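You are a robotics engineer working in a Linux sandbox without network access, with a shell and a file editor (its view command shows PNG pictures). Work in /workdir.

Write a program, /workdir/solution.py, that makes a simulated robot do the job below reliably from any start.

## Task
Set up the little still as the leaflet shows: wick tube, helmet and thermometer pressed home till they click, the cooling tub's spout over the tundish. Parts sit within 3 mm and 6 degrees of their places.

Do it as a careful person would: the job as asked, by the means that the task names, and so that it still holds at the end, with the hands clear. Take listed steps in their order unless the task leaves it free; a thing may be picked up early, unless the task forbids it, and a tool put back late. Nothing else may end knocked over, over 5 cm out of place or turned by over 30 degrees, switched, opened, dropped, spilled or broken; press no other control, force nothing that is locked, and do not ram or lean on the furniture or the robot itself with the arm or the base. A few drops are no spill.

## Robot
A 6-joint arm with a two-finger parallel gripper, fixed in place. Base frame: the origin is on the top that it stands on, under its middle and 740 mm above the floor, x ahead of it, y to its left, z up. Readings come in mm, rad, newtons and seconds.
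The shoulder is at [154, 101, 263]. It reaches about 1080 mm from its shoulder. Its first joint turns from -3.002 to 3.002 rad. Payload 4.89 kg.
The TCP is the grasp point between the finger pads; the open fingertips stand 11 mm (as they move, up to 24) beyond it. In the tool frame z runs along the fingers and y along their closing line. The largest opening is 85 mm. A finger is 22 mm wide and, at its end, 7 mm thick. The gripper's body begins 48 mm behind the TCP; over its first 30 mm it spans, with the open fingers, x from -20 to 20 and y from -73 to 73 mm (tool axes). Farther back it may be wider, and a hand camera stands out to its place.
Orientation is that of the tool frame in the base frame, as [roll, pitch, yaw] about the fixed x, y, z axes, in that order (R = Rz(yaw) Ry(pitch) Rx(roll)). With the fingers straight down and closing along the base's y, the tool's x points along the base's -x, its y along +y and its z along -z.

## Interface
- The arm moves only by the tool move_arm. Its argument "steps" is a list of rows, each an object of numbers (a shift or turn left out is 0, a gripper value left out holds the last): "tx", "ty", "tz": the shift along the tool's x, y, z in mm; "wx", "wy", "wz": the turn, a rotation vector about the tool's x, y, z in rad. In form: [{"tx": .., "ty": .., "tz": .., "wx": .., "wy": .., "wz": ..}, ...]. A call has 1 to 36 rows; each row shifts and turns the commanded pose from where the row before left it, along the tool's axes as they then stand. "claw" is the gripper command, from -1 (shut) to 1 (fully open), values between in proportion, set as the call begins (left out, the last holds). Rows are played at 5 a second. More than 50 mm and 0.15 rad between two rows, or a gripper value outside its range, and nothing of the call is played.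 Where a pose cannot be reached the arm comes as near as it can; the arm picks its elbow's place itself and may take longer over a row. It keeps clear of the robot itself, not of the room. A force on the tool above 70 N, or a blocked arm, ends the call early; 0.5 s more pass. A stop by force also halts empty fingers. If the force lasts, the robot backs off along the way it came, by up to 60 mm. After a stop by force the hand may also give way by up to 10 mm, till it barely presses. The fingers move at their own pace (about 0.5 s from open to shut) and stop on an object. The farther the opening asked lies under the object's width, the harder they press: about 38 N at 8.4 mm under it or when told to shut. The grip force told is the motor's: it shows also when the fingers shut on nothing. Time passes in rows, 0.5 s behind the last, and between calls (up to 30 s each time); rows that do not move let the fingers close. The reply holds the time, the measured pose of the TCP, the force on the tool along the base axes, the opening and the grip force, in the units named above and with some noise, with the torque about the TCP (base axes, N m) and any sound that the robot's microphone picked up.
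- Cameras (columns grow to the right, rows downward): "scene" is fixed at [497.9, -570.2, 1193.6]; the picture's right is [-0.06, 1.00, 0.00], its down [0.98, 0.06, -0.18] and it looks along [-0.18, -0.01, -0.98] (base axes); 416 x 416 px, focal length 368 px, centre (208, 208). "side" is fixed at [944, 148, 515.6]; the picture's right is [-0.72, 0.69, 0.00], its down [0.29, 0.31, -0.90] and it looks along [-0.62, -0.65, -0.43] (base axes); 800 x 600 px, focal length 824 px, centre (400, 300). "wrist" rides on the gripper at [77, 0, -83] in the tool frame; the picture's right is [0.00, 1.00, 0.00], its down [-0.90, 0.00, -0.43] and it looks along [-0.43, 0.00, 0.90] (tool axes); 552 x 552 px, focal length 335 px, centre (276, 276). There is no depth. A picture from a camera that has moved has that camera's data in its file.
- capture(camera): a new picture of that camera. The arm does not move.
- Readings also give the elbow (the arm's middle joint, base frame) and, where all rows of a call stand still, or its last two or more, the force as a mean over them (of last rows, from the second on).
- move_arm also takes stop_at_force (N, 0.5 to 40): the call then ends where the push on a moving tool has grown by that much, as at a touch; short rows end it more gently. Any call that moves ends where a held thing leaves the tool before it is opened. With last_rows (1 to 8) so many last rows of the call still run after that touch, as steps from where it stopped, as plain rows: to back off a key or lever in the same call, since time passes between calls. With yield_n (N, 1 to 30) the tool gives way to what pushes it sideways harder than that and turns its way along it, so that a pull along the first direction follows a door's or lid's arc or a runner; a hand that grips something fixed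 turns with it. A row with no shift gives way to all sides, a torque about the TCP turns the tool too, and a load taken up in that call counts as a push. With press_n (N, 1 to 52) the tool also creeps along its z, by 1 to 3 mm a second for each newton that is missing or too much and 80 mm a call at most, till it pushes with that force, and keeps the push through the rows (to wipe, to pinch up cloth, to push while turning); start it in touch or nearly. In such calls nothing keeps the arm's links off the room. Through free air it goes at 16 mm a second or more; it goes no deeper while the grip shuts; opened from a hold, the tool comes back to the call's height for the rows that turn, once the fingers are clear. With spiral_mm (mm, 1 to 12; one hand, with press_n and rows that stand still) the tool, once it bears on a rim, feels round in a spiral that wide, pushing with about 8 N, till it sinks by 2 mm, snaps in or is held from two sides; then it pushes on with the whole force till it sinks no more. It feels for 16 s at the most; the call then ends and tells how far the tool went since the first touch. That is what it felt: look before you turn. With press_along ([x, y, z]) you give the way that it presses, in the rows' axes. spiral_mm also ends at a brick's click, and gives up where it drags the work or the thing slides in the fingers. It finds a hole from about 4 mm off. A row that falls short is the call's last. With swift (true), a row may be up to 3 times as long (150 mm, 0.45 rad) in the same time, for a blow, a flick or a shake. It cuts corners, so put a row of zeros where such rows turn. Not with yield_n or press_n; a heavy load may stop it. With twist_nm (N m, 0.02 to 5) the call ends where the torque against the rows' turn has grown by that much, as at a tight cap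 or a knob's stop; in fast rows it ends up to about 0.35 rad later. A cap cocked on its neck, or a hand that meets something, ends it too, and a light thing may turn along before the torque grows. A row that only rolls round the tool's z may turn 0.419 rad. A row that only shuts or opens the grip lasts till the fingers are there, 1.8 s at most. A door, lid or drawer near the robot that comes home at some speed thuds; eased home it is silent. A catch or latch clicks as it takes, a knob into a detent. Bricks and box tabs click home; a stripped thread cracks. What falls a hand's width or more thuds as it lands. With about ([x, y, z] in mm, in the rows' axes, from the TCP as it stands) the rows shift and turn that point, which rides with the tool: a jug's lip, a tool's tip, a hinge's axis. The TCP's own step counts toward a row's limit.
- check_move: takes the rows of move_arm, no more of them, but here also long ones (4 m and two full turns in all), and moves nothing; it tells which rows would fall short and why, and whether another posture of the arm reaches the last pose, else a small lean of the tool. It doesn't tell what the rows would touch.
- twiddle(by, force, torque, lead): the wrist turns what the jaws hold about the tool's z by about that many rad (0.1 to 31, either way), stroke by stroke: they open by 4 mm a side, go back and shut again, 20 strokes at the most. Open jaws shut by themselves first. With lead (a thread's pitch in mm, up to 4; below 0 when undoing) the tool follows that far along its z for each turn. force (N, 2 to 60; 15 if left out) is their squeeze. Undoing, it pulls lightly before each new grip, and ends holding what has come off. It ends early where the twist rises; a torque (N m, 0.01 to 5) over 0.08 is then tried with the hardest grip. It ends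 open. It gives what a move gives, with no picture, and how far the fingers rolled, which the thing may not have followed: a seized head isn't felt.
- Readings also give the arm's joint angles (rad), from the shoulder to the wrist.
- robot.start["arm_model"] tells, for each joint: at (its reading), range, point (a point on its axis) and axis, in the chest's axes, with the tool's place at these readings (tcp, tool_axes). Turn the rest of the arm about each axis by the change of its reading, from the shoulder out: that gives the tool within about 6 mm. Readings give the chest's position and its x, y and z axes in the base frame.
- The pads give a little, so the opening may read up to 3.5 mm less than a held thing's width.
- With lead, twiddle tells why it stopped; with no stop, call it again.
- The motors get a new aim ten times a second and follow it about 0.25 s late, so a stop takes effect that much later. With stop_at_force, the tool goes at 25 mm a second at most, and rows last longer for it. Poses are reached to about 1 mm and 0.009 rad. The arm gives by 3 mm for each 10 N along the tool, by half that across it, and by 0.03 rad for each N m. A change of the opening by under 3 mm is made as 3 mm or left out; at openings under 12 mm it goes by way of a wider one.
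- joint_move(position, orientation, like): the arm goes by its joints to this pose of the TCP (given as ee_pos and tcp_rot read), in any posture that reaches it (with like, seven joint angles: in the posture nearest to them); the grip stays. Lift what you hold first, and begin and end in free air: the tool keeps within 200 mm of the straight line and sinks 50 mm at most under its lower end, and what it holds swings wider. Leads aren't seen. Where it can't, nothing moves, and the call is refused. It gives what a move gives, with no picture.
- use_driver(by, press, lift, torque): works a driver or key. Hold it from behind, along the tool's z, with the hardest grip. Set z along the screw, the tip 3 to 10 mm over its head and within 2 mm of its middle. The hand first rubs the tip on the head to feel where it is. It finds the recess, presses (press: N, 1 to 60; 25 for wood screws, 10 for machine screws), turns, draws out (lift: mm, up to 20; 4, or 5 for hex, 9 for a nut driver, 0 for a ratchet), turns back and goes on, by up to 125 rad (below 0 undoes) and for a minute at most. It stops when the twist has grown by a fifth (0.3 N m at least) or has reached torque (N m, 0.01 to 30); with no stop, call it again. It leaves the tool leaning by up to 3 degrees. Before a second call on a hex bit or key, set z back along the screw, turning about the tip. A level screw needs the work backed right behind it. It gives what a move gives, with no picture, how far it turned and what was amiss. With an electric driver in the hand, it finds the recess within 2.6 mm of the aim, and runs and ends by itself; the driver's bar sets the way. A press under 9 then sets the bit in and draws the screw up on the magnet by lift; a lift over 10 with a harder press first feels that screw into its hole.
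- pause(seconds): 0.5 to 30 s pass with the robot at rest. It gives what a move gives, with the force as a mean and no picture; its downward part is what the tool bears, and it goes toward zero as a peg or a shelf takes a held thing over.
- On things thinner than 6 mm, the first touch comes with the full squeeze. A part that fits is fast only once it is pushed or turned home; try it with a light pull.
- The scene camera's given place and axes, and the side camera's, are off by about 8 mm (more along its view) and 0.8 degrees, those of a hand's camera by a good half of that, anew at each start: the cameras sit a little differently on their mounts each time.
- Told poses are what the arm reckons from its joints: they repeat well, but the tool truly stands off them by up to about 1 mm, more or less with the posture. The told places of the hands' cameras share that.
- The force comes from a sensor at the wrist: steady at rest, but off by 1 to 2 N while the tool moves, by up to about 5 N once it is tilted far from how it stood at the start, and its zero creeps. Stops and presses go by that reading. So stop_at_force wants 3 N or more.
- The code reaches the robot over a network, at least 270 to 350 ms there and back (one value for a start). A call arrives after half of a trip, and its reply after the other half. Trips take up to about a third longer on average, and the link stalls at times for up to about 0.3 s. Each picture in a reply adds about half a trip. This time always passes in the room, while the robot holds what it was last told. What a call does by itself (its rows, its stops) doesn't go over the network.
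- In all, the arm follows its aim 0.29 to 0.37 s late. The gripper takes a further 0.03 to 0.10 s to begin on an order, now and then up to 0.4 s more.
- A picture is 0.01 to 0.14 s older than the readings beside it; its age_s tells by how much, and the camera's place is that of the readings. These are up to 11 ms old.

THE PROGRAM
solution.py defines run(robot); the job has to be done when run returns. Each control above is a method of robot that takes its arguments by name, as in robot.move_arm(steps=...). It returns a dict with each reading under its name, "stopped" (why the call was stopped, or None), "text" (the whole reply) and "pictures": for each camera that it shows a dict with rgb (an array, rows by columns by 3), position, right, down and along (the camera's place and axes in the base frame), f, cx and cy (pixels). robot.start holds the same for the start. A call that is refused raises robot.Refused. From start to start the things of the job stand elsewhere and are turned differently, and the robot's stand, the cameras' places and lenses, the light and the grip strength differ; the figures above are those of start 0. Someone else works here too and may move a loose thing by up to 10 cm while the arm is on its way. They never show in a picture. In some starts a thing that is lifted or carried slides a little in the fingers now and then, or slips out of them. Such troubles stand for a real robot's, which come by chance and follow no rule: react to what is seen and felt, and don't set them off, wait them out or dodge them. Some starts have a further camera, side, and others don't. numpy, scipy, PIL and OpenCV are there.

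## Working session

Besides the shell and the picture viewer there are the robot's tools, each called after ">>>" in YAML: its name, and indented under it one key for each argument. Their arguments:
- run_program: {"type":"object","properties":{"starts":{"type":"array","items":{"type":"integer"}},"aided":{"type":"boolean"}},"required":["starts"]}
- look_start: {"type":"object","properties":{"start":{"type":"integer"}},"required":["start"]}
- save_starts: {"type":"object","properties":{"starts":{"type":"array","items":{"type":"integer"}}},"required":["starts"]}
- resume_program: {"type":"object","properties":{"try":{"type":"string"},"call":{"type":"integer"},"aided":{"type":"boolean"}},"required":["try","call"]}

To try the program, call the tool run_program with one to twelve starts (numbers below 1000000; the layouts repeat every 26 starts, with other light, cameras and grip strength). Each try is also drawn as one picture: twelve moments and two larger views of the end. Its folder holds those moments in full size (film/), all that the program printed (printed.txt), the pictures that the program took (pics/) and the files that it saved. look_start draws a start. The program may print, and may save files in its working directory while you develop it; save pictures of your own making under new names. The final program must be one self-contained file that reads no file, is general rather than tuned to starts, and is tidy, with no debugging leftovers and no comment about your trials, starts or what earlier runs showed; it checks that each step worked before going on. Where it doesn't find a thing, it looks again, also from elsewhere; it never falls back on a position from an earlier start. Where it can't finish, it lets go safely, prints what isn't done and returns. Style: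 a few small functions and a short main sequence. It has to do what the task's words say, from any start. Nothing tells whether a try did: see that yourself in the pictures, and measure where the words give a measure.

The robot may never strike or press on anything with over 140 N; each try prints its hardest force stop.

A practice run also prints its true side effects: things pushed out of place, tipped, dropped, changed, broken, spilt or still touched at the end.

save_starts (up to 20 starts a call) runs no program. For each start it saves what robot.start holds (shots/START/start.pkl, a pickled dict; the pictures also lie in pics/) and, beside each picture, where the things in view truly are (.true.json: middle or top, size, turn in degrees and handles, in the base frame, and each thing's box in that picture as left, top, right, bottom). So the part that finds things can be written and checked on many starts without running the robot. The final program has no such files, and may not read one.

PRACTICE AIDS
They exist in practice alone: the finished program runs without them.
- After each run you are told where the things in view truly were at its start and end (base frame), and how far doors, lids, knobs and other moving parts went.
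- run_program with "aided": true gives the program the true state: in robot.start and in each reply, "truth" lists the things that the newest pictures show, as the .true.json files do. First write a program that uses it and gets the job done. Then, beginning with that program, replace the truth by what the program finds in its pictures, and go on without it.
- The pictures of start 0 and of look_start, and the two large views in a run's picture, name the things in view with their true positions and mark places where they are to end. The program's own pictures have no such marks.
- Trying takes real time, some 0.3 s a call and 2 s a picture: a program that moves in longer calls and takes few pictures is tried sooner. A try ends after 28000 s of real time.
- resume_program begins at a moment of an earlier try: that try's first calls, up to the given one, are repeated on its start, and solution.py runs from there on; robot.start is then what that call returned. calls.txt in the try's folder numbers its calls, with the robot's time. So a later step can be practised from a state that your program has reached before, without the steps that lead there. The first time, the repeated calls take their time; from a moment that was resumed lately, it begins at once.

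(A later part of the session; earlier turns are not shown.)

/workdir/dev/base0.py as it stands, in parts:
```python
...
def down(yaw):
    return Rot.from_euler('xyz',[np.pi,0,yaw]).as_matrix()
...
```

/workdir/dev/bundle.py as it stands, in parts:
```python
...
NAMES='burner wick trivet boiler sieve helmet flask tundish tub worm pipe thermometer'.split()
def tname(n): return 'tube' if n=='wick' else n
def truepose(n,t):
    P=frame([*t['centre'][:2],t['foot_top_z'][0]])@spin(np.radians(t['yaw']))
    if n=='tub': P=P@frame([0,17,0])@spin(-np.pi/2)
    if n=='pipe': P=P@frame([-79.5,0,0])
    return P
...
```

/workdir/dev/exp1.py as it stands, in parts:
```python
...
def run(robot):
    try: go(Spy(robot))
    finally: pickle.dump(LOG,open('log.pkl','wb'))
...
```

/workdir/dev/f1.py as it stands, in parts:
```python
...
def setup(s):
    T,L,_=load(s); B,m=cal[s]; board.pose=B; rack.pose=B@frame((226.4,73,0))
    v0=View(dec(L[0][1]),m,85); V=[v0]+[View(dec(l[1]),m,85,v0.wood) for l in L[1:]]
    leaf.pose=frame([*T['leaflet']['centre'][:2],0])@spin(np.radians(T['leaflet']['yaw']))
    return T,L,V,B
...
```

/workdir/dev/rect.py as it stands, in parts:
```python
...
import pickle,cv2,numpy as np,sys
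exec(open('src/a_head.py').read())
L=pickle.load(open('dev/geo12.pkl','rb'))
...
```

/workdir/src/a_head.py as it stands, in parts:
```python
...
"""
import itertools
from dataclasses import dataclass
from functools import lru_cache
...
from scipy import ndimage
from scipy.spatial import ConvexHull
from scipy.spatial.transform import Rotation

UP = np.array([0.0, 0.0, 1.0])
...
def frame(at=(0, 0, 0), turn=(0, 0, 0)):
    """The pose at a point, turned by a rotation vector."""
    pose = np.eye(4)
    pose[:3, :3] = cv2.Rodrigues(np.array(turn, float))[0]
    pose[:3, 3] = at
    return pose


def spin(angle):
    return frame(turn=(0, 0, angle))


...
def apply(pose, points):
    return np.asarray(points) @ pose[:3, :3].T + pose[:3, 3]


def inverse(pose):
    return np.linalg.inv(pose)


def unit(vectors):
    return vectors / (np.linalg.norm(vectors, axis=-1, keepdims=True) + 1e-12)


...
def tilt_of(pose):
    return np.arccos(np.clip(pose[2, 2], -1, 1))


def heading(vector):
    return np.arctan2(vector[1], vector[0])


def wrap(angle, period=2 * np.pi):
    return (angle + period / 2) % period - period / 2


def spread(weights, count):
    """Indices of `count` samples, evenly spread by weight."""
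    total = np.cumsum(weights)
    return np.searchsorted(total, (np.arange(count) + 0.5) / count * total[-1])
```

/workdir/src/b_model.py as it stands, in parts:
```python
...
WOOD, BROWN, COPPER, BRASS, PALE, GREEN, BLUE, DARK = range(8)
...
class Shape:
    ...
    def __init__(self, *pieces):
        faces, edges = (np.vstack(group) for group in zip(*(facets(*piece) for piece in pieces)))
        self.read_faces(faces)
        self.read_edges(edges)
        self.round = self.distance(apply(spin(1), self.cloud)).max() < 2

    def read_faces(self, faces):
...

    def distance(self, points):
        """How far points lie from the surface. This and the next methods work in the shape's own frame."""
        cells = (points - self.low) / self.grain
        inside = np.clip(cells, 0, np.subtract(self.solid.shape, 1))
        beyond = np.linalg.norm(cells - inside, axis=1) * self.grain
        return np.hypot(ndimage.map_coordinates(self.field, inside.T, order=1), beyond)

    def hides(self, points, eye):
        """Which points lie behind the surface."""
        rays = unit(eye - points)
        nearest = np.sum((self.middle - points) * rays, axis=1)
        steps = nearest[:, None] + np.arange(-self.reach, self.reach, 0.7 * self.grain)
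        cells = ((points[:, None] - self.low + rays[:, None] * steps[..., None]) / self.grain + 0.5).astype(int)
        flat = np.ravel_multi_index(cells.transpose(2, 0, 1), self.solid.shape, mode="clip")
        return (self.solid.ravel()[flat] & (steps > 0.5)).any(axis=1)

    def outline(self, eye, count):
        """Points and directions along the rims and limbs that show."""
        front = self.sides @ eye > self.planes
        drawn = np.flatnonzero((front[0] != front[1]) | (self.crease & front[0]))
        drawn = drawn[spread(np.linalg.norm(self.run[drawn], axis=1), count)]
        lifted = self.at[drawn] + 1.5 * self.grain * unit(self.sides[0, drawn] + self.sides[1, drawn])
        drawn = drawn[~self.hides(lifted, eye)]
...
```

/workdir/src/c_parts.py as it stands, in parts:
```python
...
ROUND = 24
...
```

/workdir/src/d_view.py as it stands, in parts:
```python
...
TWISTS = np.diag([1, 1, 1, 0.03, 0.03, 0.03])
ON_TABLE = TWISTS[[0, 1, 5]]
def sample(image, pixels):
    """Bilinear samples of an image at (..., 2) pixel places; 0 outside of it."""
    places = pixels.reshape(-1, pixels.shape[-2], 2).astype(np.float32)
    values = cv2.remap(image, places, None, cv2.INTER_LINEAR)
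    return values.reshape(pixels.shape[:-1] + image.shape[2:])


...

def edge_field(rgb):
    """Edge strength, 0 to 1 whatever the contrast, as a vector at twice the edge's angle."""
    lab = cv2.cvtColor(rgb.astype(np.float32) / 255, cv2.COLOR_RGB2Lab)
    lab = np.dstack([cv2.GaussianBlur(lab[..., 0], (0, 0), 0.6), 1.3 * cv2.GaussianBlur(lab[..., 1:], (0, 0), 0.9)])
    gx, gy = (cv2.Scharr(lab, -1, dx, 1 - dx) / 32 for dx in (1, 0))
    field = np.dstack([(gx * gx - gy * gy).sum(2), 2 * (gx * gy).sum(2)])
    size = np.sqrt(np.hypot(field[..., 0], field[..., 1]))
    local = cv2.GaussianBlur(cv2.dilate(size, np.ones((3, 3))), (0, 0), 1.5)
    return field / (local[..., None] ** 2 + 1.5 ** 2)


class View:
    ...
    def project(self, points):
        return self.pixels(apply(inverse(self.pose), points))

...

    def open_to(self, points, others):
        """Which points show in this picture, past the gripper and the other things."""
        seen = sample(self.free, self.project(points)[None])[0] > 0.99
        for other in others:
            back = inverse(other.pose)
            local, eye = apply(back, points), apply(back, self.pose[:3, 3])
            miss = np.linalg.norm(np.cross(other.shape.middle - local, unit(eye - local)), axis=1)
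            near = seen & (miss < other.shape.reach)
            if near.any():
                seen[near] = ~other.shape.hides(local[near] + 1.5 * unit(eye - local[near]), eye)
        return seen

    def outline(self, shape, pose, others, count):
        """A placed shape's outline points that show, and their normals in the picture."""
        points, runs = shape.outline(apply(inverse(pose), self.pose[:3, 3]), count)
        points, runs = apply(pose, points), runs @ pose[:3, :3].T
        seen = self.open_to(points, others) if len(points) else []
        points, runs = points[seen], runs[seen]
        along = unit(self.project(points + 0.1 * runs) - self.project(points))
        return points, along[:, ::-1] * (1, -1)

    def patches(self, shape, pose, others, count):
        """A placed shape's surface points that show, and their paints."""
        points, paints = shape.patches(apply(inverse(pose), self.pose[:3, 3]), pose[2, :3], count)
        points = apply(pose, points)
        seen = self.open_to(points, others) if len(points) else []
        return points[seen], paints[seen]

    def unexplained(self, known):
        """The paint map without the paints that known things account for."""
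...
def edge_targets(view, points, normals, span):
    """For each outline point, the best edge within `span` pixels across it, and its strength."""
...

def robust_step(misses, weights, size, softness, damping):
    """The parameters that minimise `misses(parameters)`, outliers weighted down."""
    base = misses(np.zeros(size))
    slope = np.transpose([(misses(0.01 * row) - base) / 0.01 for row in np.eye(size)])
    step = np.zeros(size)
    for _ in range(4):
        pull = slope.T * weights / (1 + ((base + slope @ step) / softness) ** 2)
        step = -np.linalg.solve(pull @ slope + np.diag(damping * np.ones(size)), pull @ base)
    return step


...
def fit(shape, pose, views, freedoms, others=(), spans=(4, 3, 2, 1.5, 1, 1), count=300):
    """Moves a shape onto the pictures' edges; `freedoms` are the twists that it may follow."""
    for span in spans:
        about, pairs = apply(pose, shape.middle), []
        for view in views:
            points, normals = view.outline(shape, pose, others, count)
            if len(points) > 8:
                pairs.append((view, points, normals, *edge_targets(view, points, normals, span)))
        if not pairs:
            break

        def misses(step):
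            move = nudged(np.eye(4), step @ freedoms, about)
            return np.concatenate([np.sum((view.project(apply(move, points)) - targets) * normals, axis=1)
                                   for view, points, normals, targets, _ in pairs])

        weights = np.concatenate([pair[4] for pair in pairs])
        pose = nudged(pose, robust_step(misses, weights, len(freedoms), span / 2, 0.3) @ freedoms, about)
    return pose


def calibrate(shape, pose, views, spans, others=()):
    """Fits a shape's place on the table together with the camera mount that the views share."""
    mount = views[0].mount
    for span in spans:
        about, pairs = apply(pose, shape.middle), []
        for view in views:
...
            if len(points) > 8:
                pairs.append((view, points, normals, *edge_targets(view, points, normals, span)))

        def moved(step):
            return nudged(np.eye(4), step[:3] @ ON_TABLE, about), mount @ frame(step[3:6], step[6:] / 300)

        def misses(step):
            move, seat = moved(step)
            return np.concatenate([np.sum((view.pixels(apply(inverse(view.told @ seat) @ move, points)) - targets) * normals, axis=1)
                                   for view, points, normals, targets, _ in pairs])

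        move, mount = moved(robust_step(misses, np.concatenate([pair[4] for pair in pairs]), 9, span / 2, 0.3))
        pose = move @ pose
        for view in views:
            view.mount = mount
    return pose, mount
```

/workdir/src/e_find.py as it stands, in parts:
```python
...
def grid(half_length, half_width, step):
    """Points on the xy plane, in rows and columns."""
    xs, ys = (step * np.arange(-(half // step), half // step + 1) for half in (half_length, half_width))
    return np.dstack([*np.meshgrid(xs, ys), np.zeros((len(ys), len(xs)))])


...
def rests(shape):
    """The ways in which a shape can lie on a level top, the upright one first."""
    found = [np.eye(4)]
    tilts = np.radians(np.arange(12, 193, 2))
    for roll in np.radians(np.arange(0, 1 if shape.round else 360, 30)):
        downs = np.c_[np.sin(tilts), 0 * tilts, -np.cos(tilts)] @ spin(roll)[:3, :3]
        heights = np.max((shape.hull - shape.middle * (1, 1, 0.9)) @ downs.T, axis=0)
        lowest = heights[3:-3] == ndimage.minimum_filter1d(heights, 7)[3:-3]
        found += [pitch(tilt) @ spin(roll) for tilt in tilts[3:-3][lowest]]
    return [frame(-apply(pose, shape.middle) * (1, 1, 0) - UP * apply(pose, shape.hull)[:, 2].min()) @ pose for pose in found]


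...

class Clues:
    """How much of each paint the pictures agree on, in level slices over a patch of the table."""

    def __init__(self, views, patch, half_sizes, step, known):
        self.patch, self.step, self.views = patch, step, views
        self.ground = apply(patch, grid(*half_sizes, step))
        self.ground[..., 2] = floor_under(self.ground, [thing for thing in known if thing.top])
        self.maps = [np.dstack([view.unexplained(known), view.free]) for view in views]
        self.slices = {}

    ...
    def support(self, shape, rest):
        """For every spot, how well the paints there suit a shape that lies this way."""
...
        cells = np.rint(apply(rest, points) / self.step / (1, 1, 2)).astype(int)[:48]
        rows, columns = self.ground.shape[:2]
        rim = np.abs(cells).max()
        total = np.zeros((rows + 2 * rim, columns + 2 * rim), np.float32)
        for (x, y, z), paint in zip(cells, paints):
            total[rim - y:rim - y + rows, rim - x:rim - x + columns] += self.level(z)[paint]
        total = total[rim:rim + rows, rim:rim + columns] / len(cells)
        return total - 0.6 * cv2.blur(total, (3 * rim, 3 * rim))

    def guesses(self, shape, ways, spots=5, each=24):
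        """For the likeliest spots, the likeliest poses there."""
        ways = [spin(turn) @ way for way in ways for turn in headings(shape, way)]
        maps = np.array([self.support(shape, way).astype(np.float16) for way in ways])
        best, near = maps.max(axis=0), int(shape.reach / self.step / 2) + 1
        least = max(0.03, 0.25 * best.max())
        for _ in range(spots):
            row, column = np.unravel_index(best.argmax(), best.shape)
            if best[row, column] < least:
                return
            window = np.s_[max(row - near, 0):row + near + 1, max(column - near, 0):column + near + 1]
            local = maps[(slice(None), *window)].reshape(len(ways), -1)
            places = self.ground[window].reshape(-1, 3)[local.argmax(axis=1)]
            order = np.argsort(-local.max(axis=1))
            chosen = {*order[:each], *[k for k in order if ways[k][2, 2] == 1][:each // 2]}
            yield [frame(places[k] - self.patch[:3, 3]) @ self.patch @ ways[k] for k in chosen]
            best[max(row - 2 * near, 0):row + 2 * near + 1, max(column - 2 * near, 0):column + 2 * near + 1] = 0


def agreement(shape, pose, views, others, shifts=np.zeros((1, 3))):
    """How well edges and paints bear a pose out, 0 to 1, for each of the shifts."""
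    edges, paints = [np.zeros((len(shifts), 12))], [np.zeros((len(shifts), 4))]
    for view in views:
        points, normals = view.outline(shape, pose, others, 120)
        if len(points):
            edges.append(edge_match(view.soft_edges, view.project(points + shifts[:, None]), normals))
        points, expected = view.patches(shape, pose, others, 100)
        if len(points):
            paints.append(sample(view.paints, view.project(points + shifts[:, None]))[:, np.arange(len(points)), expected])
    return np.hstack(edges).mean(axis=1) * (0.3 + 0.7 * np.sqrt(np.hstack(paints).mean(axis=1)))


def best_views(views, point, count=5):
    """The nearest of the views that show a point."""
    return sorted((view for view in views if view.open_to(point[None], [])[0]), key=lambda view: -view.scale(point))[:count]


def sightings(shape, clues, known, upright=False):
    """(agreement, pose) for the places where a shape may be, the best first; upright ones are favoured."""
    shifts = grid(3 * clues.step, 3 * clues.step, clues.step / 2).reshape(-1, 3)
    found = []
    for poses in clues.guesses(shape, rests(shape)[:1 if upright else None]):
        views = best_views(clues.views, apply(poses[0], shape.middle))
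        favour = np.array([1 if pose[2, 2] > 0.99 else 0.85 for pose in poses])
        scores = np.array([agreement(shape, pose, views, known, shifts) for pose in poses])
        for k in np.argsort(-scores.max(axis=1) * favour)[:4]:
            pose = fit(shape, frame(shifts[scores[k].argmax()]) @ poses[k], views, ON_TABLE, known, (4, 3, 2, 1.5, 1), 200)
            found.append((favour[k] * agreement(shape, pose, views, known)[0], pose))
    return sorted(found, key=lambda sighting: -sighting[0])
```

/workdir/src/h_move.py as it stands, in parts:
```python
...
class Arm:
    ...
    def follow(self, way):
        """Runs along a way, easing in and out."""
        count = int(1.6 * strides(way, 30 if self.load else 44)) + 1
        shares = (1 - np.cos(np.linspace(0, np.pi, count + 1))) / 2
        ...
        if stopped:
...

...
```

View /workdir/view/g1.png

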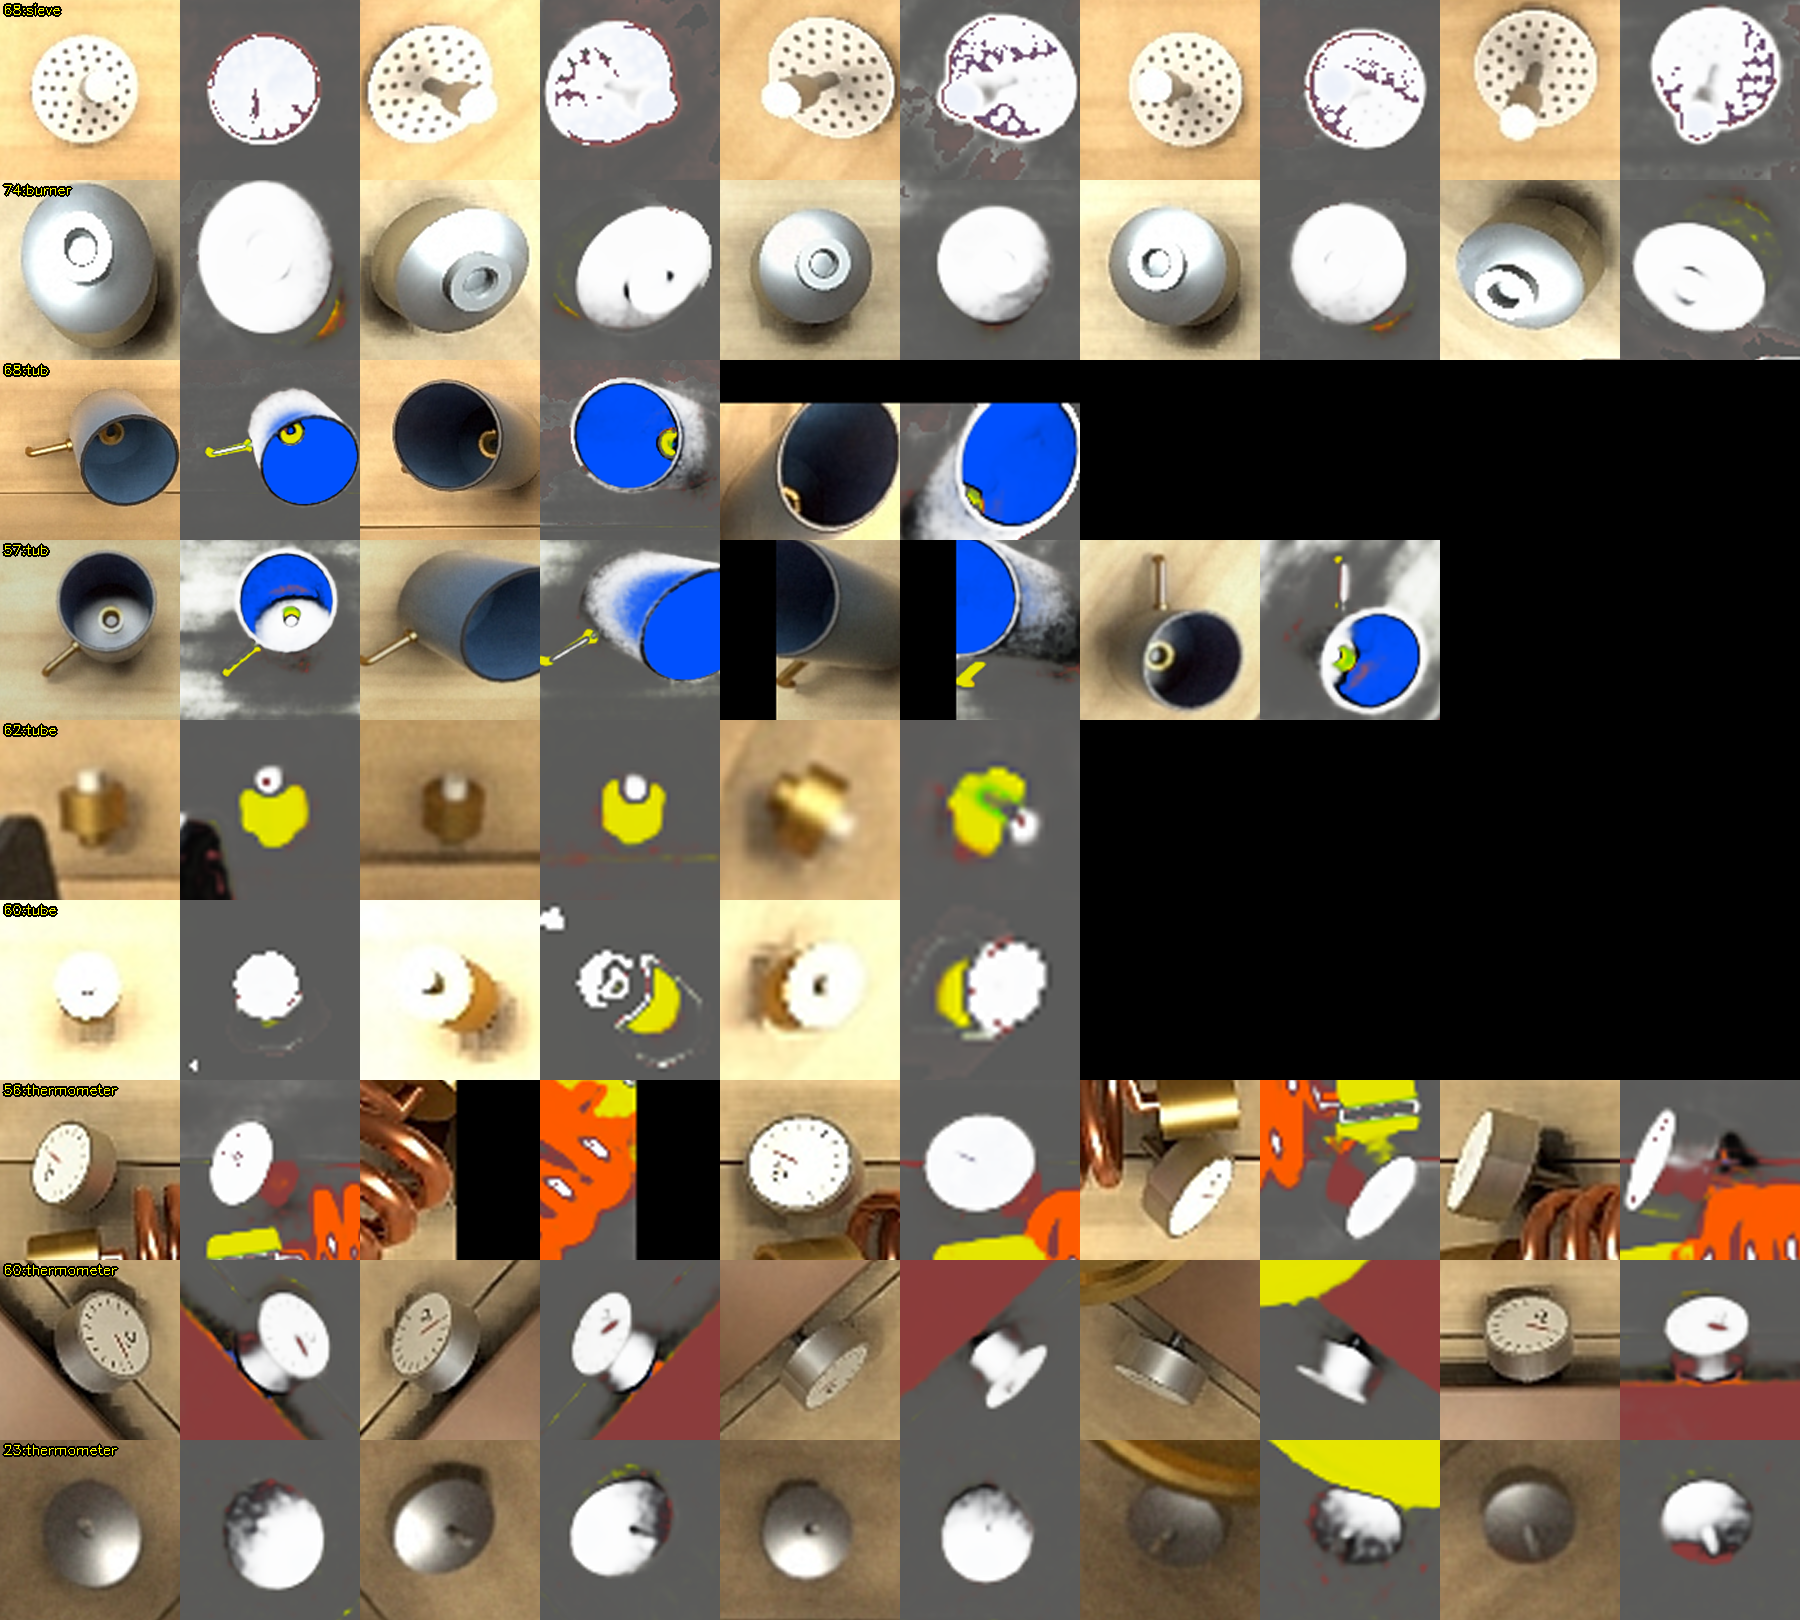

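```bash
cd /workdir; python - <<'E'
s=open('src/e_find.py').read()
s=s.replace('''        points, paints = shape.patches(apply(inverse(rest), 1e4 * UP), rest[2, :3], 400)
        cells = np.rint(apply(rest, points) / self.step / (1, 1, 2)).astype(int)[:48]
''','''        points, paints = marks(shape, tuple(rest[2, :3].round(3)))
        cells = np.rint(apply(rest, points) / self.step / (1, 1, 2)).astype(int)
''')
s=s.replace('''class Clues:''','''@lru_cache(None)
def marks(shape, up):
    """Some points, with their paints, that show from above or aslant when this axis of the shape is up."""
    aside = unit(np.cross(up, (1, 2, 3)))
    eyes = [1e4 * apply(frame(turn=np.multiply(up, turn)), up + 0.7 * aside) for turn in np.arange(4) * np.pi / 2]
    points, paints = (np.concatenate(group) for group in zip(*(shape.patches(eye, up, 200) for eye in eyes)))
    chosen = spread(np.ones(len(points)), 48)
    return points[chosen], paints[chosen]


class Clues:''')
s=s.replace('''        heights = np.max((shape.hull - shape.middle * (1, 1, 0.9)) @ downs.T, axis=0)
''','''        heights = np.max((shape.hull - shape.middle) @ downs.T, axis=0) + 0.1 * shape.reach * tilts
''')
s=s.replace('"""The ways in which a shape can lie on a level top, the upright one first."""','"""The ways in which a shape can lie on a level top, or very nearly; the upright one first."""')
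open('src/e_find.py','w').write(s)
E
python dev/f1.py; (python dev/f1.py 60 55 56 57 59 62 66 > /tmp/a.txt 2>&1 & python dev/f1.py 68 19 21 23 33 35 74 > /tmp/b.txt 2>&1; wait) ; cat /tmp/a.txt /tmp/b.txt
```

```text
burner True 26 4 [0, 90, 140, 180]
wick tube True 10 5 [0, 50, 90, 140, 180]
trivet False 61 25 [0, 68, 82, 88, 180]
boiler True 54 3 [0, 120, 180]
sieve True 27 3 [0, 120, 180]
helmet True 41 3 [0, 116, 180]
flask True 28 4 [0, 90, 116, 180]
tundish True 22 3 [0, 62, 180]
tub False 57 25 [0, 90, 94, 114, 122, 180]
worm False 43 31 [0, 34, 36, 38, 40, 48, 90, 180]
swan neck False 97 15 [0, 22, 88, 90, 156, 166, 168]
thermometer True 18 3 [0, 48, 180]
start 60 [194. 164. 115.]
  tub          tilt    0 good [[0.54 7.17 0.  ]] bad [ 0.52 32.26  0.    0.52 31.03  0.  ] 16
  worm         tilt   90 good [[0.38 1.09 0.  ]] bad [  0.1  452.82 -52.     0.09 443.48 -90.  ] 12
  tundish      tilt   60 good [[0.43 4.57 2.  ]] bad [  0.36 418.76   2.     0.35 419.83   2.  ] 5
  thermometer  tilt   47 good [[0.33 3.58 1.  ]] bad [  0.26 140.81 -47.     0.23 479.26 -47.  ] 6
  wick tube    tilt    0 good [] bad [  0.16 258.86   0.     0.14 258.3  140.  ] 8
start 55 [171. 148. 107.]
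  tub          tilt    0 good [[0.63 5.71 0.  ]] bad [  0.6   17.42   0.     0.05 193.64 180.  ] 20
  worm         tilt   30 good [[0.26 1.75 6.  ]] bad [  0.12 446.92 -30.     0.11 346.05 -30.  ] 9
start 56 [160. 134.  90.]
  tub          tilt    0 good [[0.59 8.51 0.  ]] bad [ 0.58 23.18  0.    0.58 16.41  0.  ] 19
  worm         tilt   90 good [[0.4  1.68 0.  ]] bad [  0.14 442.74 -90.     0.1  442.13 -90.  ] 9
  thermometer  tilt   48 good [[0.33 6.17 0.  ]] bad [  0.41 102.99 -48.     0.4  103.31 -48.  ] 11
start 57 [179. 154. 111.]
  tub          tilt    0 good [[0.58 5.08 0.  ]] bad [ 0.56 11.33  0.    0.55 11.61  0.  ] 17
  worm         tilt    0 good [[0.37 0.99 0.  ]] bad [  0.14 725.2    0.     0.13 725.98   0.  ] 6
start 59 [149. 129.  90.]
  tub          tilt    0 good [[0.6  1.31 0.  ]] bad [ 0.59 22.19  0.    0.59 28.05  0.  ] 18
  worm         tilt   90 good [[0.39 2.77 0.  ]] bad [  0.13 489.92 -90.     0.1  492.69 -90.  ] 10
  thermometer  tilt    0 good [[0.63 1.05 0.  ]] bad [  0.53 329.41   0.     0.41   4.28  48.  ] 7
start 62 [187. 153. 101.]
  tub          tilt    0 good [[0.65 1.26 0.  ]] bad [  0.6   34.08   0.     0.06 216.94 180.  ] 22
  tundish      tilt    0 good [[0.58 0.87 0.  ]] bad [  0.47  85.08   0.     0.39  91.74 180.  ] 10
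  thermometer  tilt    0 good [[0.77 1.1  0.  ]] bad [ 0.68  5.49 48.    0.67  5.62 48.  ] 2
  wick tube    tilt   90 good [] bad [ 0.21  5.76 50.    0.18  6.18 50.  ] 5
start 66 [133. 114.  83.]
  tub          tilt    0 good [[0.69 4.94 0.  ]] bad [  0.63  27.     0.     0.16 210.19  90.  ] 17
  worm         tilt   90 good [[0.36 1.16 0.  ]] bad [  0.12 697.99 -90.     0.1  701.49 -90.  ] 7
  thermometer  tilt    0 good [[0.65 0.41 0.  ]] bad [  0.51 177.3    0.     0.34   7.33  48.  ] 6
  wick tube    tilt    0 good [[0.76 0.46 0.  ]] bad [  0.57   0.66 180.     0.3    0.69 140.  ] 4
start 68 [200. 158. 102.]
  tub          tilt    0 good [[0.61 5.23 0.  ]] bad [ 0.58 20.91  0.    0.58 20.82  0.  ] 19
  tundish      tilt    0 good [[0.27 5.82 0.  ]] bad [  0.36 239.07   0.     0.22 240.01  62.  ] 10
start 19 [140. 110.  69.]
  tub          tilt    0 good [[0.69 5.75 0.  ]] bad [ 0.65 28.16  0.    0.65 31.27  0.  ] 26
  worm         tilt    0 good [[0.37 0.06 0.  ]] bad [  0.13 519.28   0.     0.11 519.05   0.  ] 7
  tundish      tilt    0 good [[0.62 0.23 0.  ]] bad [  0.47 352.68   0.     0.27 362.19 180.  ] 7
  thermometer  tilt    0 good [[0.76 0.48 0.  ]] bad [  0.64 355.26   0.     0.64 355.25   0.  ] 7
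start 21 [141. 113.  77.]
  tub          tilt    0 good [] bad [ 0.61 24.3   0.    0.61 24.04  0.  ] 21
  worm         tilt    0 good [[0.4  0.62 0.  ]] bad [  0.07 645.51  90.     0.06 117.46  40.  ] 8
start 23 [152. 124.  86.]
  tub          tilt    0 good [[0.7  7.09 0.  ]] bad [ 0.64 32.17  0.    0.63 31.44  0.  ] 19
  thermometer  tilt  180 good [[0.44 0.6  0.  ]] bad [   0.49  320.34 -180.      0.37  329.23 -132.  ] 14
start 33 [150. 121.  83.]
  tub          tilt    0 good [[0.7  0.37 0.  ]] bad [  0.66  23.53   0.     0.11 370.98 180.  ] 14
  thermometer  tilt    0 good [[0.58 0.41 0.  ]] bad [  0.53 328.82   0.     0.53 328.8    0.  ] 11
start 35 [180. 144.  98.]
  tub          tilt    0 good [[0.6 8.1 0. ]] bad [ 0.6  15.79  0.    0.6   9.5   0.  ] 15
  thermometer  tilt    0 good [[0.63 0.89 0.  ]] bad [  0.53 465.42   0.     0.53 465.41   0.  ] 12
start 74 [155. 138. 105.]
  tub          tilt    0 good [] bad [ 0.57 31.81  0.    0.56 31.76  0.  ] 19
```

```bash
cd /workdir; python - <<'E'
s=open('src/a_head.py').read()
s=s.replace("import itertools\n","import copy\nimport itertools\n")
open('src/a_head.py','w').write(s)
s=open('src/b_model.py').read()
s=s.replace('''        self.round = self.distance(apply(spin(1), self.cloud)).max() < 2
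''','''        self.lugs = self.portion(lambda points: self.distance(apply(spin(2.6), points)) > 1.5)
        self.round = not len(self.lugs.faces)
''')
s=s.replace('''    def distance(self, points):''','''    def portion(self, wanted):
        """The same solid, with only the outline and the faces at the wanted points."""
        part, keep = copy.copy(self), wanted(self.at)
        part.at, part.run, part.crease = self.at[keep], self.run[keep], self.crease[keep]
        part.sides, part.planes = self.sides[:, keep], self.planes[:, keep]
        part.faces = self.faces[wanted(self.faces[:, :3])]
        return part

    def distance(self, points):''')
open('src/b_model.py','w').write(s)
s=open('src/d_view.py').read()
s=s.replace('''def edge_field(rgb):''','''def lenient(paints):
    """Glints and reflections mix paints up, so whatever isn't wood counts a little for each of them."""
    return 0.8 * paints + 0.2 * paints[..., COPPER:].sum(axis=-1, keepdims=True)


def edge_field(rgb):''')
open('src/d_view.py','w').write(s)
s=open('src/e_find.py').read()
s=s.replace("np.dstack([view.unexplained(known), view.free])","np.dstack([lenient(view.unexplained(known)), view.free])")
s=s.replace("paints.append(sample(view.paints, view.project(points + shifts[:, None]))[:, np.arange(len(points)), expected])","shown = lenient(sample(view.paints, view.project(points + shifts[:, None])))\n            paints.append(shown[:, np.arange(len(points)), expected])")
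s=s.replace('''def sightings(''','''def turned(shape, pose, views, others):
    """The pose turned about the shape's own axis till its spout, legs or coil agree."""
    if shape.round:
        return pose
    poses = [pose @ spin(turn) for turn in np.radians(np.arange(0, 360, 4))]
    return max(poses, key=lambda pose: agreement(shape.lugs, pose, views, others)[0])


def sightings(''')
s=s.replace('''    return sorted(found, key=lambda sighting: -sighting[0])
''','''    return sorted(found, key=lambda sighting: -sighting[0])


def refined(thing, pose, views, others):
    """A closer fit; a tipped thing may also lean and roll, given pictures from two sides."""
    freedoms = TWISTS if tilt_of(pose) > 0.1 and len(views) > 1 else ON_TABLE
    pose = fit(thing.shape, pose, views, freedoms, others, (3, 2, 1.5))
    return fit(thing.shape, turned(thing.shape, pose, views, others), views, freedoms, others, (2, 1.5, 1, 1), 500)


def collides(shape, pose, things):
    points = apply(pose, shape.cloud)
    return any(np.mean(thing.shape.distance(apply(inverse(thing.pose), points)) < 2.5) > 0.12 for thing in things if not thing.top)


def identify(parts, views, patch, half_sizes, known):
    """Gives a pose to those of the parts that show clearly on a patch; tells where the others may be."""
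    hunches = {}
    for need in (0.55, 0.42, 0.33):
        taken = known + [part for part in parts if part.pose is not None]
        clues = Clues(views, patch, half_sizes, 3, taken)
        hunches = {part: sightings(part.shape, clues, taken) for part in parts if part.pose is None}
        offers = [(score, pose, part) for part, found in hunches.items() for score, pose in found if score > need]
        for score, pose, part in sorted(offers, key=lambda offer: -offer[0]):
            if part.pose is None and not collides(part.shape, pose, taken):
                part.pose = refined(part, pose, best_views(views, apply(pose, part.shape.middle)), taken)
                part.score = score
                taken.append(part)
        if all(part.pose is not None for part in parts):
            break
    return {part: [apply(pose, part.shape.middle) for _, pose in found] for part, found in hunches.items() if part.pose is None}
''')
open('src/e_find.py','w').write(s)
E
grep -n "def outline" -A8 src/b_model.py; cat > dev/f3.py <<'E'
exec(open('/workdir/dev/f1.py').read().split("if __name__")[0])
def truth_err(p,n,T):
    t=T[tname(n)]
    if t['tilt']: 
        return np.linalg.norm(p.middle-t['centre']),np.degrees(tilt_of(p.pose))-t['tilt'],0
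    P=truepose(n,t); return np.linalg.norm(p.pose[:3,3]-P[:3,3]),np.degrees(tilt_of(p.pose)),0 if p.fold==ROUND else np.degrees(wrap(heading(p.pose[:3,0])-heading(P[:3,0]),2*np.pi/p.fold))
if __name__=='__main__':
  for s in map(int,sys.argv[1:]):
    T,L,V,B=setup(s); W=[v for v,l in zip(V,L) if l[0] in('high','cal','survey')]; t0=time.time()
    for p in parts: p.pose=None
    H=identify(parts,W,B,(540,285),[board,rack,leaf,stand]); out=[]
    for p,n in zip(parts,NAMES):
        if p.pose is None: out.append(f"{n} MISSING {[round(np.linalg.norm(h-T[tname(n)]['centre'])) for h in H[p][:12:2]]}"); continue
        e=truth_err(p,n,T)
        if e[0]>2.5 or abs(e[1])>3 or abs(e[2])>2.5 or p.score<.42: out.append(f"{n} {p.score:.2f} {np.round(e,1)}")
    print(s,round(time.time()-t0),' | '.join(out),flush=True)
E
```

```text
117:    def outline(self, eye, count):
118-        """Points and directions along the rims and limbs that show."""
119-        front = self.sides @ eye > self.planes
120-        drawn = np.flatnonzero((front[0] != front[1]) | (self.crease & front[0]))
121-        drawn = drawn[spread(np.linalg.norm(self.run[drawn], axis=1), count)]
122-        lifted = self.at[drawn] + 1.5 * self.grain * unit(self.sides[0, drawn] + self.sides[1, drawn])
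123-        drawn = drawn[~self.hides(lifted, eye)]
124-        return self.at[drawn], unit(self.run[drawn])
125-
```

```bash
cd /workdir; python - <<'E'
s=open('src/b_model.py').read()
s=s.replace('''        drawn = drawn[spread(np.linalg.norm(self.run[drawn], axis=1), count)]
''','''        drawn = drawn[spread(np.linalg.norm(self.run[drawn], axis=1), count)] if len(drawn) else drawn
''')
open('src/b_model.py','w').write(s)
E
export OMP_NUM_THREADS=1 OPENBLAS_NUM_THREADS=1; (timeout 570 python dev/f3.py 60 55 56 57 59 62 66 > /tmp/a.txt 2>&1 & timeout 570 python dev/f3.py 68 19 21 23 33 35 74 > /tmp/b.txt 2>&1; wait) ; cat /tmp/a.txt /tmp/b.txt
```

```text
60 144 wick MISSING [259, 259, 253, 253, 255, 255] | worm 0.38 [ 0.9 -0.2  0. ] | thermometer 0.33 [1.8 3.3 0. ]
55 89 worm MISSING [2, 3, 345, 349, 439, 21]
56 98 worm 0.42 [ 1.5 -0.4  0. ] | thermometer 0.33 [1.3 4.5 0. ]
57 80 worm 0.40 [1.1 0.  0. ]
59 101 worm 0.39 [1.2 0.3 0. ]
68 85 tub 0.62 [ 1.2  0.  -2.7]
19 90 worm 0.37 [0.3 0.  0. ]
21 101 worm 0.40 [0.8 0.  0. ]
23 88 
33 97 worm 0.40 [ 1.1 -0.5  0. ]
```

```bash
cd /workdir; export OMP_NUM_THREADS=1 OPENBLAS_NUM_THREADS=1; python -m cProfile -s tottime dev/f3.py 57 2>&1 | head -32
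```

```text
57 92 worm 0.40 [1.1 0.  0. ]
         24345821 function calls (24329738 primitive calls) in 100.179 seconds

   Ordered by: internal time

   ncalls  tottime  percall  cumtime  percall filename:lineno(function)
    44212   21.200    0.000   24.097    0.001 b_model.py:108(hides)
     4204    8.609    0.002   14.847    0.004 e_find.py:65(support)
   661734    8.281    0.000    8.281    0.000 {method 'reduce' of 'numpy.ufunc' objects}
   418935    5.283    0.000    5.357    0.000 a_head.py:51(apply)
    46783    4.826    0.000    4.826    0.000 {remap}
    13904    4.411    0.000   17.793    0.001 b_model.py:117(outline)
    95903    4.301    0.000    4.301    0.000 d_view.py:99(pixels)
   614510    2.865    0.000    2.865    0.000 {method 'astype' of 'numpy.ndarray' objects}
   243514    2.573    0.000    5.513    0.000 _linalg.py:557(inv)
   125011    2.429    0.000    8.168    0.000 numeric.py:1556(cross)
    23726    2.418    0.000   31.736    0.001 d_view.py:110(open_to)
       26    2.192    0.084    3.941    0.152 d_view.py:43(paint_map)
   381065    2.116    0.000    4.370    0.000 _linalg.py:2623(norm)
   750337    2.006    0.000    3.102    0.000 numeric.py:1420(normalize_axis_tuple)
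     2621    1.809    0.001   49.202    0.019 e_find.py:96(agreement)
   375145    1.409    0.000    5.142    0.000 numeric.py:1482(moveaxis)
   241243    1.224    0.000    3.819    0.000 a_head.py:59(unit)
     4204    0.703    0.000    0.703    0.000 {blur}
       16    0.668    0.042    0.668    0.042 {built-in method scipy.ndimage._nd_image.euclidean_feature_transform}
       16    0.667    0.042    1.813    0.113 b_model.py:65(read_faces)
    79970    0.666    0.000    0.666    0.000 {built-in method numpy.array}
     8573    0.630    0.000    1.411    0.000 d_view.py:55(lenient)
       42    0.628    0.015    1.117    0.027 d_view.py:138(unexplained)
    13700    0.568    0.000    4.461    0.000 d_view.py:151(edge_match)
    13904    0.539    0.000   43.103    0.003 d_view.py:122(outline)
    14171    0.524    0.000    0.669    0.000 _index_tricks_impl.py:344(__getitem__)
```

```bash
cd /workdir; python - <<'E'
s=open('src/b_model.py').read()
a=s.index('    def hides'); b=s.index('    def outline')
s=s[:a]+'''    def hides(self, points, eye):
        """Which points lie behind the surface."""
        rays = eye - points + 1e-6
        walls = (self.middle + np.outer((-1, 1), self.half + self.grain)[:, None] - points) / rays
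        first, last = walls.min(axis=0).max(axis=1, initial=0), walls.max(axis=0).min(axis=1, initial=1)
        hidden = first < last
        if hidden.any():
            starts = (points + first[:, None] * rays - self.low)[hidden] / self.grain + 0.5
            runs = ((last - first)[:, None] * rays)[hidden] / self.grain
            shares = np.linspace(0, 1, int(np.abs(runs).max() / 0.6) + 2, dtype=np.float32)[1:, None, None]
            cells = (starts.T.astype(np.float32) + shares * runs.T.astype(np.float32)).astype(np.int32)
            hidden[hidden] = self.solid[cells[:, 0], cells[:, 1], cells[:, 2]].any(axis=0)
        return hidden

'''+s[b:]
open('src/b_model.py','w').write(s)
s=open('src/d_view.py').read()
a=s.index('    def open_to'); b=s.index('    def outline')
s=s[:a]+'''    def open_to(self, points, others):
        """Which points show in this picture, past the gripper and the other things."""
        if not len(points):
            return np.zeros(0, bool)
        seen, eye = sample(self.free, self.project(points)[None])[0] > 0.99, self.pose[:3, 3]
        rays = unit(eye - points)
        for other in others:
            away = eye - other.middle
            if away @ away - np.max(rays @ away) ** 2 < other.shape.reach ** 2:
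                back = inverse(other.pose)
                seen &= ~other.shape.hides(apply(back, points + 2 * rays), apply(back, eye))
        return seen

'''+s[b:]
s=s.replace("seen = self.open_to(points, others) if len(points) else []","seen = self.open_to(points, others)")
a=s.index('def robust_step'); b=s.index('def calibrate')
s=s[:a]+'''def robust_step(misses, weights, softness, hold, gone):
    """The parameters that minimise `misses(parameters)`, outliers weighted down.

    `hold` pulls each parameter back to where it was before it had moved by `gone`.
    """
    step = np.zeros(len(gone))
    base = misses(step)
    slope = np.transpose([(misses(0.01 * row) - base) / 0.01 for row in np.eye(len(step))])
    for _ in range(4):
        pull = slope.T * weights / (1 + ((base + slope @ step) / softness) ** 2)
        step = -np.linalg.solve(pull @ slope + np.diag(0.3 + hold + 0 * step), pull @ base + hold * gone)
    return step


def nudged(pose, twist, about):
    """A pose shifted by twist[:3] and turned by twist[3:] (base axes) about a point."""
    return frame(about + twist[:3], twist[3:]) @ frame(-about) @ pose


def fit(shape, pose, views, freedoms, others=(), spans=(4, 3, 2, 1.5, 1, 1), count=300, hold=0.0):
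    """Moves a shape onto the pictures' edges; `freedoms` are the twists that it may follow."""
    gone = np.zeros(len(freedoms))
    for span in spans:
        about, pairs = apply(pose, shape.middle), edge_pairs(shape, pose, views, others, count, span)
        if not pairs:
            break

        def misses(step):
            move = nudged(np.eye(4), step @ freedoms, about)
            return np.concatenate([np.sum((view.project(apply(move, points)) - targets) * normals, axis=1)
                                   for view, points, normals, targets, _ in pairs])

        step = robust_step(misses, np.concatenate([pair[4] for pair in pairs]), span / 2, np.asarray(hold), gone)
        pose, gone = nudged(pose, step @ freedoms, about), gone + step
    return pose


'''+s[b:]
s=s.replace('''def robust_step(''','''def edge_pairs(shape, pose, views, others, count, span):
    """For each view that shows a shape: (view, outline points, normals, edges found, their strengths)."""
    outlines = [(view, *view.outline(shape, pose, others, count)) for view in views]
    return [(*outline, *edge_targets(*outline, span)) for outline in outlines if len(outline[1]) > 8]


def robust_step(''')
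s=s.replace('''        about, pairs = apply(pose, shape.middle), []
        for view in views:
            points, normals = view.outline(shape, pose, others, 900)
            if len(points) > 8:
                pairs.append((view, points, normals, *edge_targets(view, points, normals, span)))
''','''        about, pairs = apply(pose, shape.middle), edge_pairs(shape, pose, views, others, 900, span)
''')
s=s.replace("np.concatenate([pair[4] for pair in pairs]), 9, span / 2, 0.3))","np.concatenate([pair[4] for pair in pairs]), span / 2, 0, np.zeros(9)))")
open('src/d_view.py','w').write(s)

s=open('src/e_find.py').read()
s=s.replace("def guesses(self, shape, ways, spots=5, each=24):","def guesses(self, shape, ways, spots, each=24):")
s=s.replace('''            order = np.argsort(-local.max(axis=1))
            chosen = {*order[:each], *[k for k in order if ways[k][2, 2] == 1][:each // 2]}
            yield [frame(places[k] - self.patch[:3, 3]) @ self.patch @ ways[k] for k in chosen]
''','''            yield [frame(places[k] - self.patch[:3, 3]) @ self.patch @ ways[k] for k in np.argsort(-local.max(axis=1))[:each]]
''')
s=s.replace("least = max(0.03, 0.25 * best.max())","least = max(0.03, best.max() / (spots + 1))")
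a=s.index('def sightings'); b=s.index('def refined')
s=s[:a]+'''def sightings(shape, clues, known, ways, spots):
    """(agreement, pose) for the places where a shape may lie in one of these ways, the best first."""
    shifts = grid(3 * clues.step, 3 * clues.step, clues.step / 2).reshape(-1, 3)
    found = []
    for poses in clues.guesses(shape, ways, spots):
        views = best_views(clues.views, apply(poses[0], shape.middle))
        scores = np.array([agreement(shape, pose, views, known, shifts) for pose in poses])
        for k in np.argsort(-scores.max(axis=1))[:3]:
            pose = fit(shape, frame(shifts[scores[k].argmax()]) @ poses[k], views, ON_TABLE, known, (4, 3, 2, 1), 200)
            found.append((agreement(shape, pose, views, known)[0] * (1 if pose[2, 2] > 0.99 else 0.88), pose))
    return sorted(found, key=lambda sighting: -sighting[0])


def all_sightings(shape, clues, known, spots):
    """Upright sightings, and tipped ones too unless an upright one is beyond doubt."""
    found = sightings(shape, clues, known, rests(shape)[:1], spots)
    if not found or found[0][0] < (0.7 if shape.round else 0.5):
        found += sightings(shape, clues, known, rests(shape)[1:], spots)
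    return sorted(found, key=lambda sighting: -sighting[0])


'''+s[b:]
s=s.replace('''    freedoms = TWISTS if tilt_of(pose) > 0.1 and len(views) > 1 else ON_TABLE
    pose = fit(thing.shape, pose, views, freedoms, others, (3, 2, 1.5))
    return fit(thing.shape, turned(thing.shape, pose, views, others), views, freedoms, others, (2, 1.5, 1, 1), 500)
''','''    freedoms = TWISTS if tilt_of(pose) > 0.1 and len(views) > 1 else ON_TABLE
    pose = turned(thing.shape, pose, views, others)
    return fit(thing.shape, pose, views, freedoms, others, (3, 2, 1.5, 1, 1), 500)
''')
a=s.index('def identify')
s=s[:a]+'''def share_out(hunches):
    """Pairs parts with places so that their sightings agree best on the whole; gives (part, agreement, pose)."""
    places, table = [], {}
    for row, (part, found) in enumerate(hunches.items()):
        for score, pose in found:
            middle = apply(pose, part.shape.middle)[:2]
            column = next((k for k, place in enumerate(places) if np.linalg.norm(place - middle) < 15), len(places))
            places[column:column + 1] = places[column:column + 1] or [middle]
            table.setdefault((row, column), (part, score, pose))
    gains = np.zeros((len(hunches), len(places)))
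    for cell, (_, score, _) in table.items():
        gains[cell] = score
    return [table[cell] for cell in zip(*linear_sum_assignment(gains, maximize=True)) if cell in table]


def identify(parts, views, patch, half_sizes, known):
    """Gives a pose to those of the parts that show clearly on a patch; tells where the others may be."""
    hunches = {}
    for need, spots in ((0.5, 4), (0.35, 10)):
        taken = known + [part for part in parts if part.pose is not None]
        if len(taken) == len(known) + len(parts):
            break
        clues = Clues(views, patch, half_sizes, 3, taken)
        hunches = {part: all_sightings(part.shape, clues, taken, spots) for part in parts if part.pose is None}
        for part, score, pose in sorted(share_out(hunches), key=lambda share: -share[0].shape.reach):
            if score > need and not collides(part.shape, pose, taken):
                part.pose = refined(part, pose, best_views(views, apply(pose, part.shape.middle)), taken)
                part.score = score
                taken.append(part)
    return {part: [apply(pose, part.shape.middle) for _, pose in found] for part, found in hunches.items() if part.pose is None}
'''
open('src/e_find.py','w').write(s)
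s=open('src/a_head.py').read()
s=s.replace("from scipy.spatial import ConvexHull\n","from scipy.optimize import linear_sum_assignment\nfrom scipy.spatial import ConvexHull\n")
open('src/a_head.py','w').write(s)
E
export OMP_NUM_THREADS=1 OPENBLAS_NUM_THREADS=1; (timeout 570 python dev/f3.py 60 55 56 57 59 62 66 > /tmp/a.txt 2>&1 & timeout 570 python dev/f3.py 68 19 21 23 33 35 74 > /tmp/b.txt 2>&1; wait) ; cat /tmp/a.txt /tmp/b.txt
```

```text
60 41 wick 0.38 [0.4 0.  0. ] | worm 0.35 [ 1.  -0.2  0. ] | thermometer MISSING [1, 141, 482, 139, 369, 522]
55 35 worm MISSING [1, 3, 6, 346, 434, 346]
56 41 worm 0.41 [ 1.7 -0.3  0. ] | thermometer MISSING [1, 1, 157, 32, 278, 248]
57 24 worm 0.37 [1. 0. 0.]
59 35 worm 0.40 [1.1 0.2 0. ]
62 36 wick MISSING [357, 360, 6, 3, 380, 360]
66 24 worm 0.36 [ 0.6 -0.2  0. ]
68 36 
19 31 worm 0.37 [0.3 0.  0. ]
21 31 tub 0.62 [ 1.1  0.  -2.7]
23 29 
33 24 worm 0.42 [1.5 0.1 0. ]
35 36 
74 34 
```

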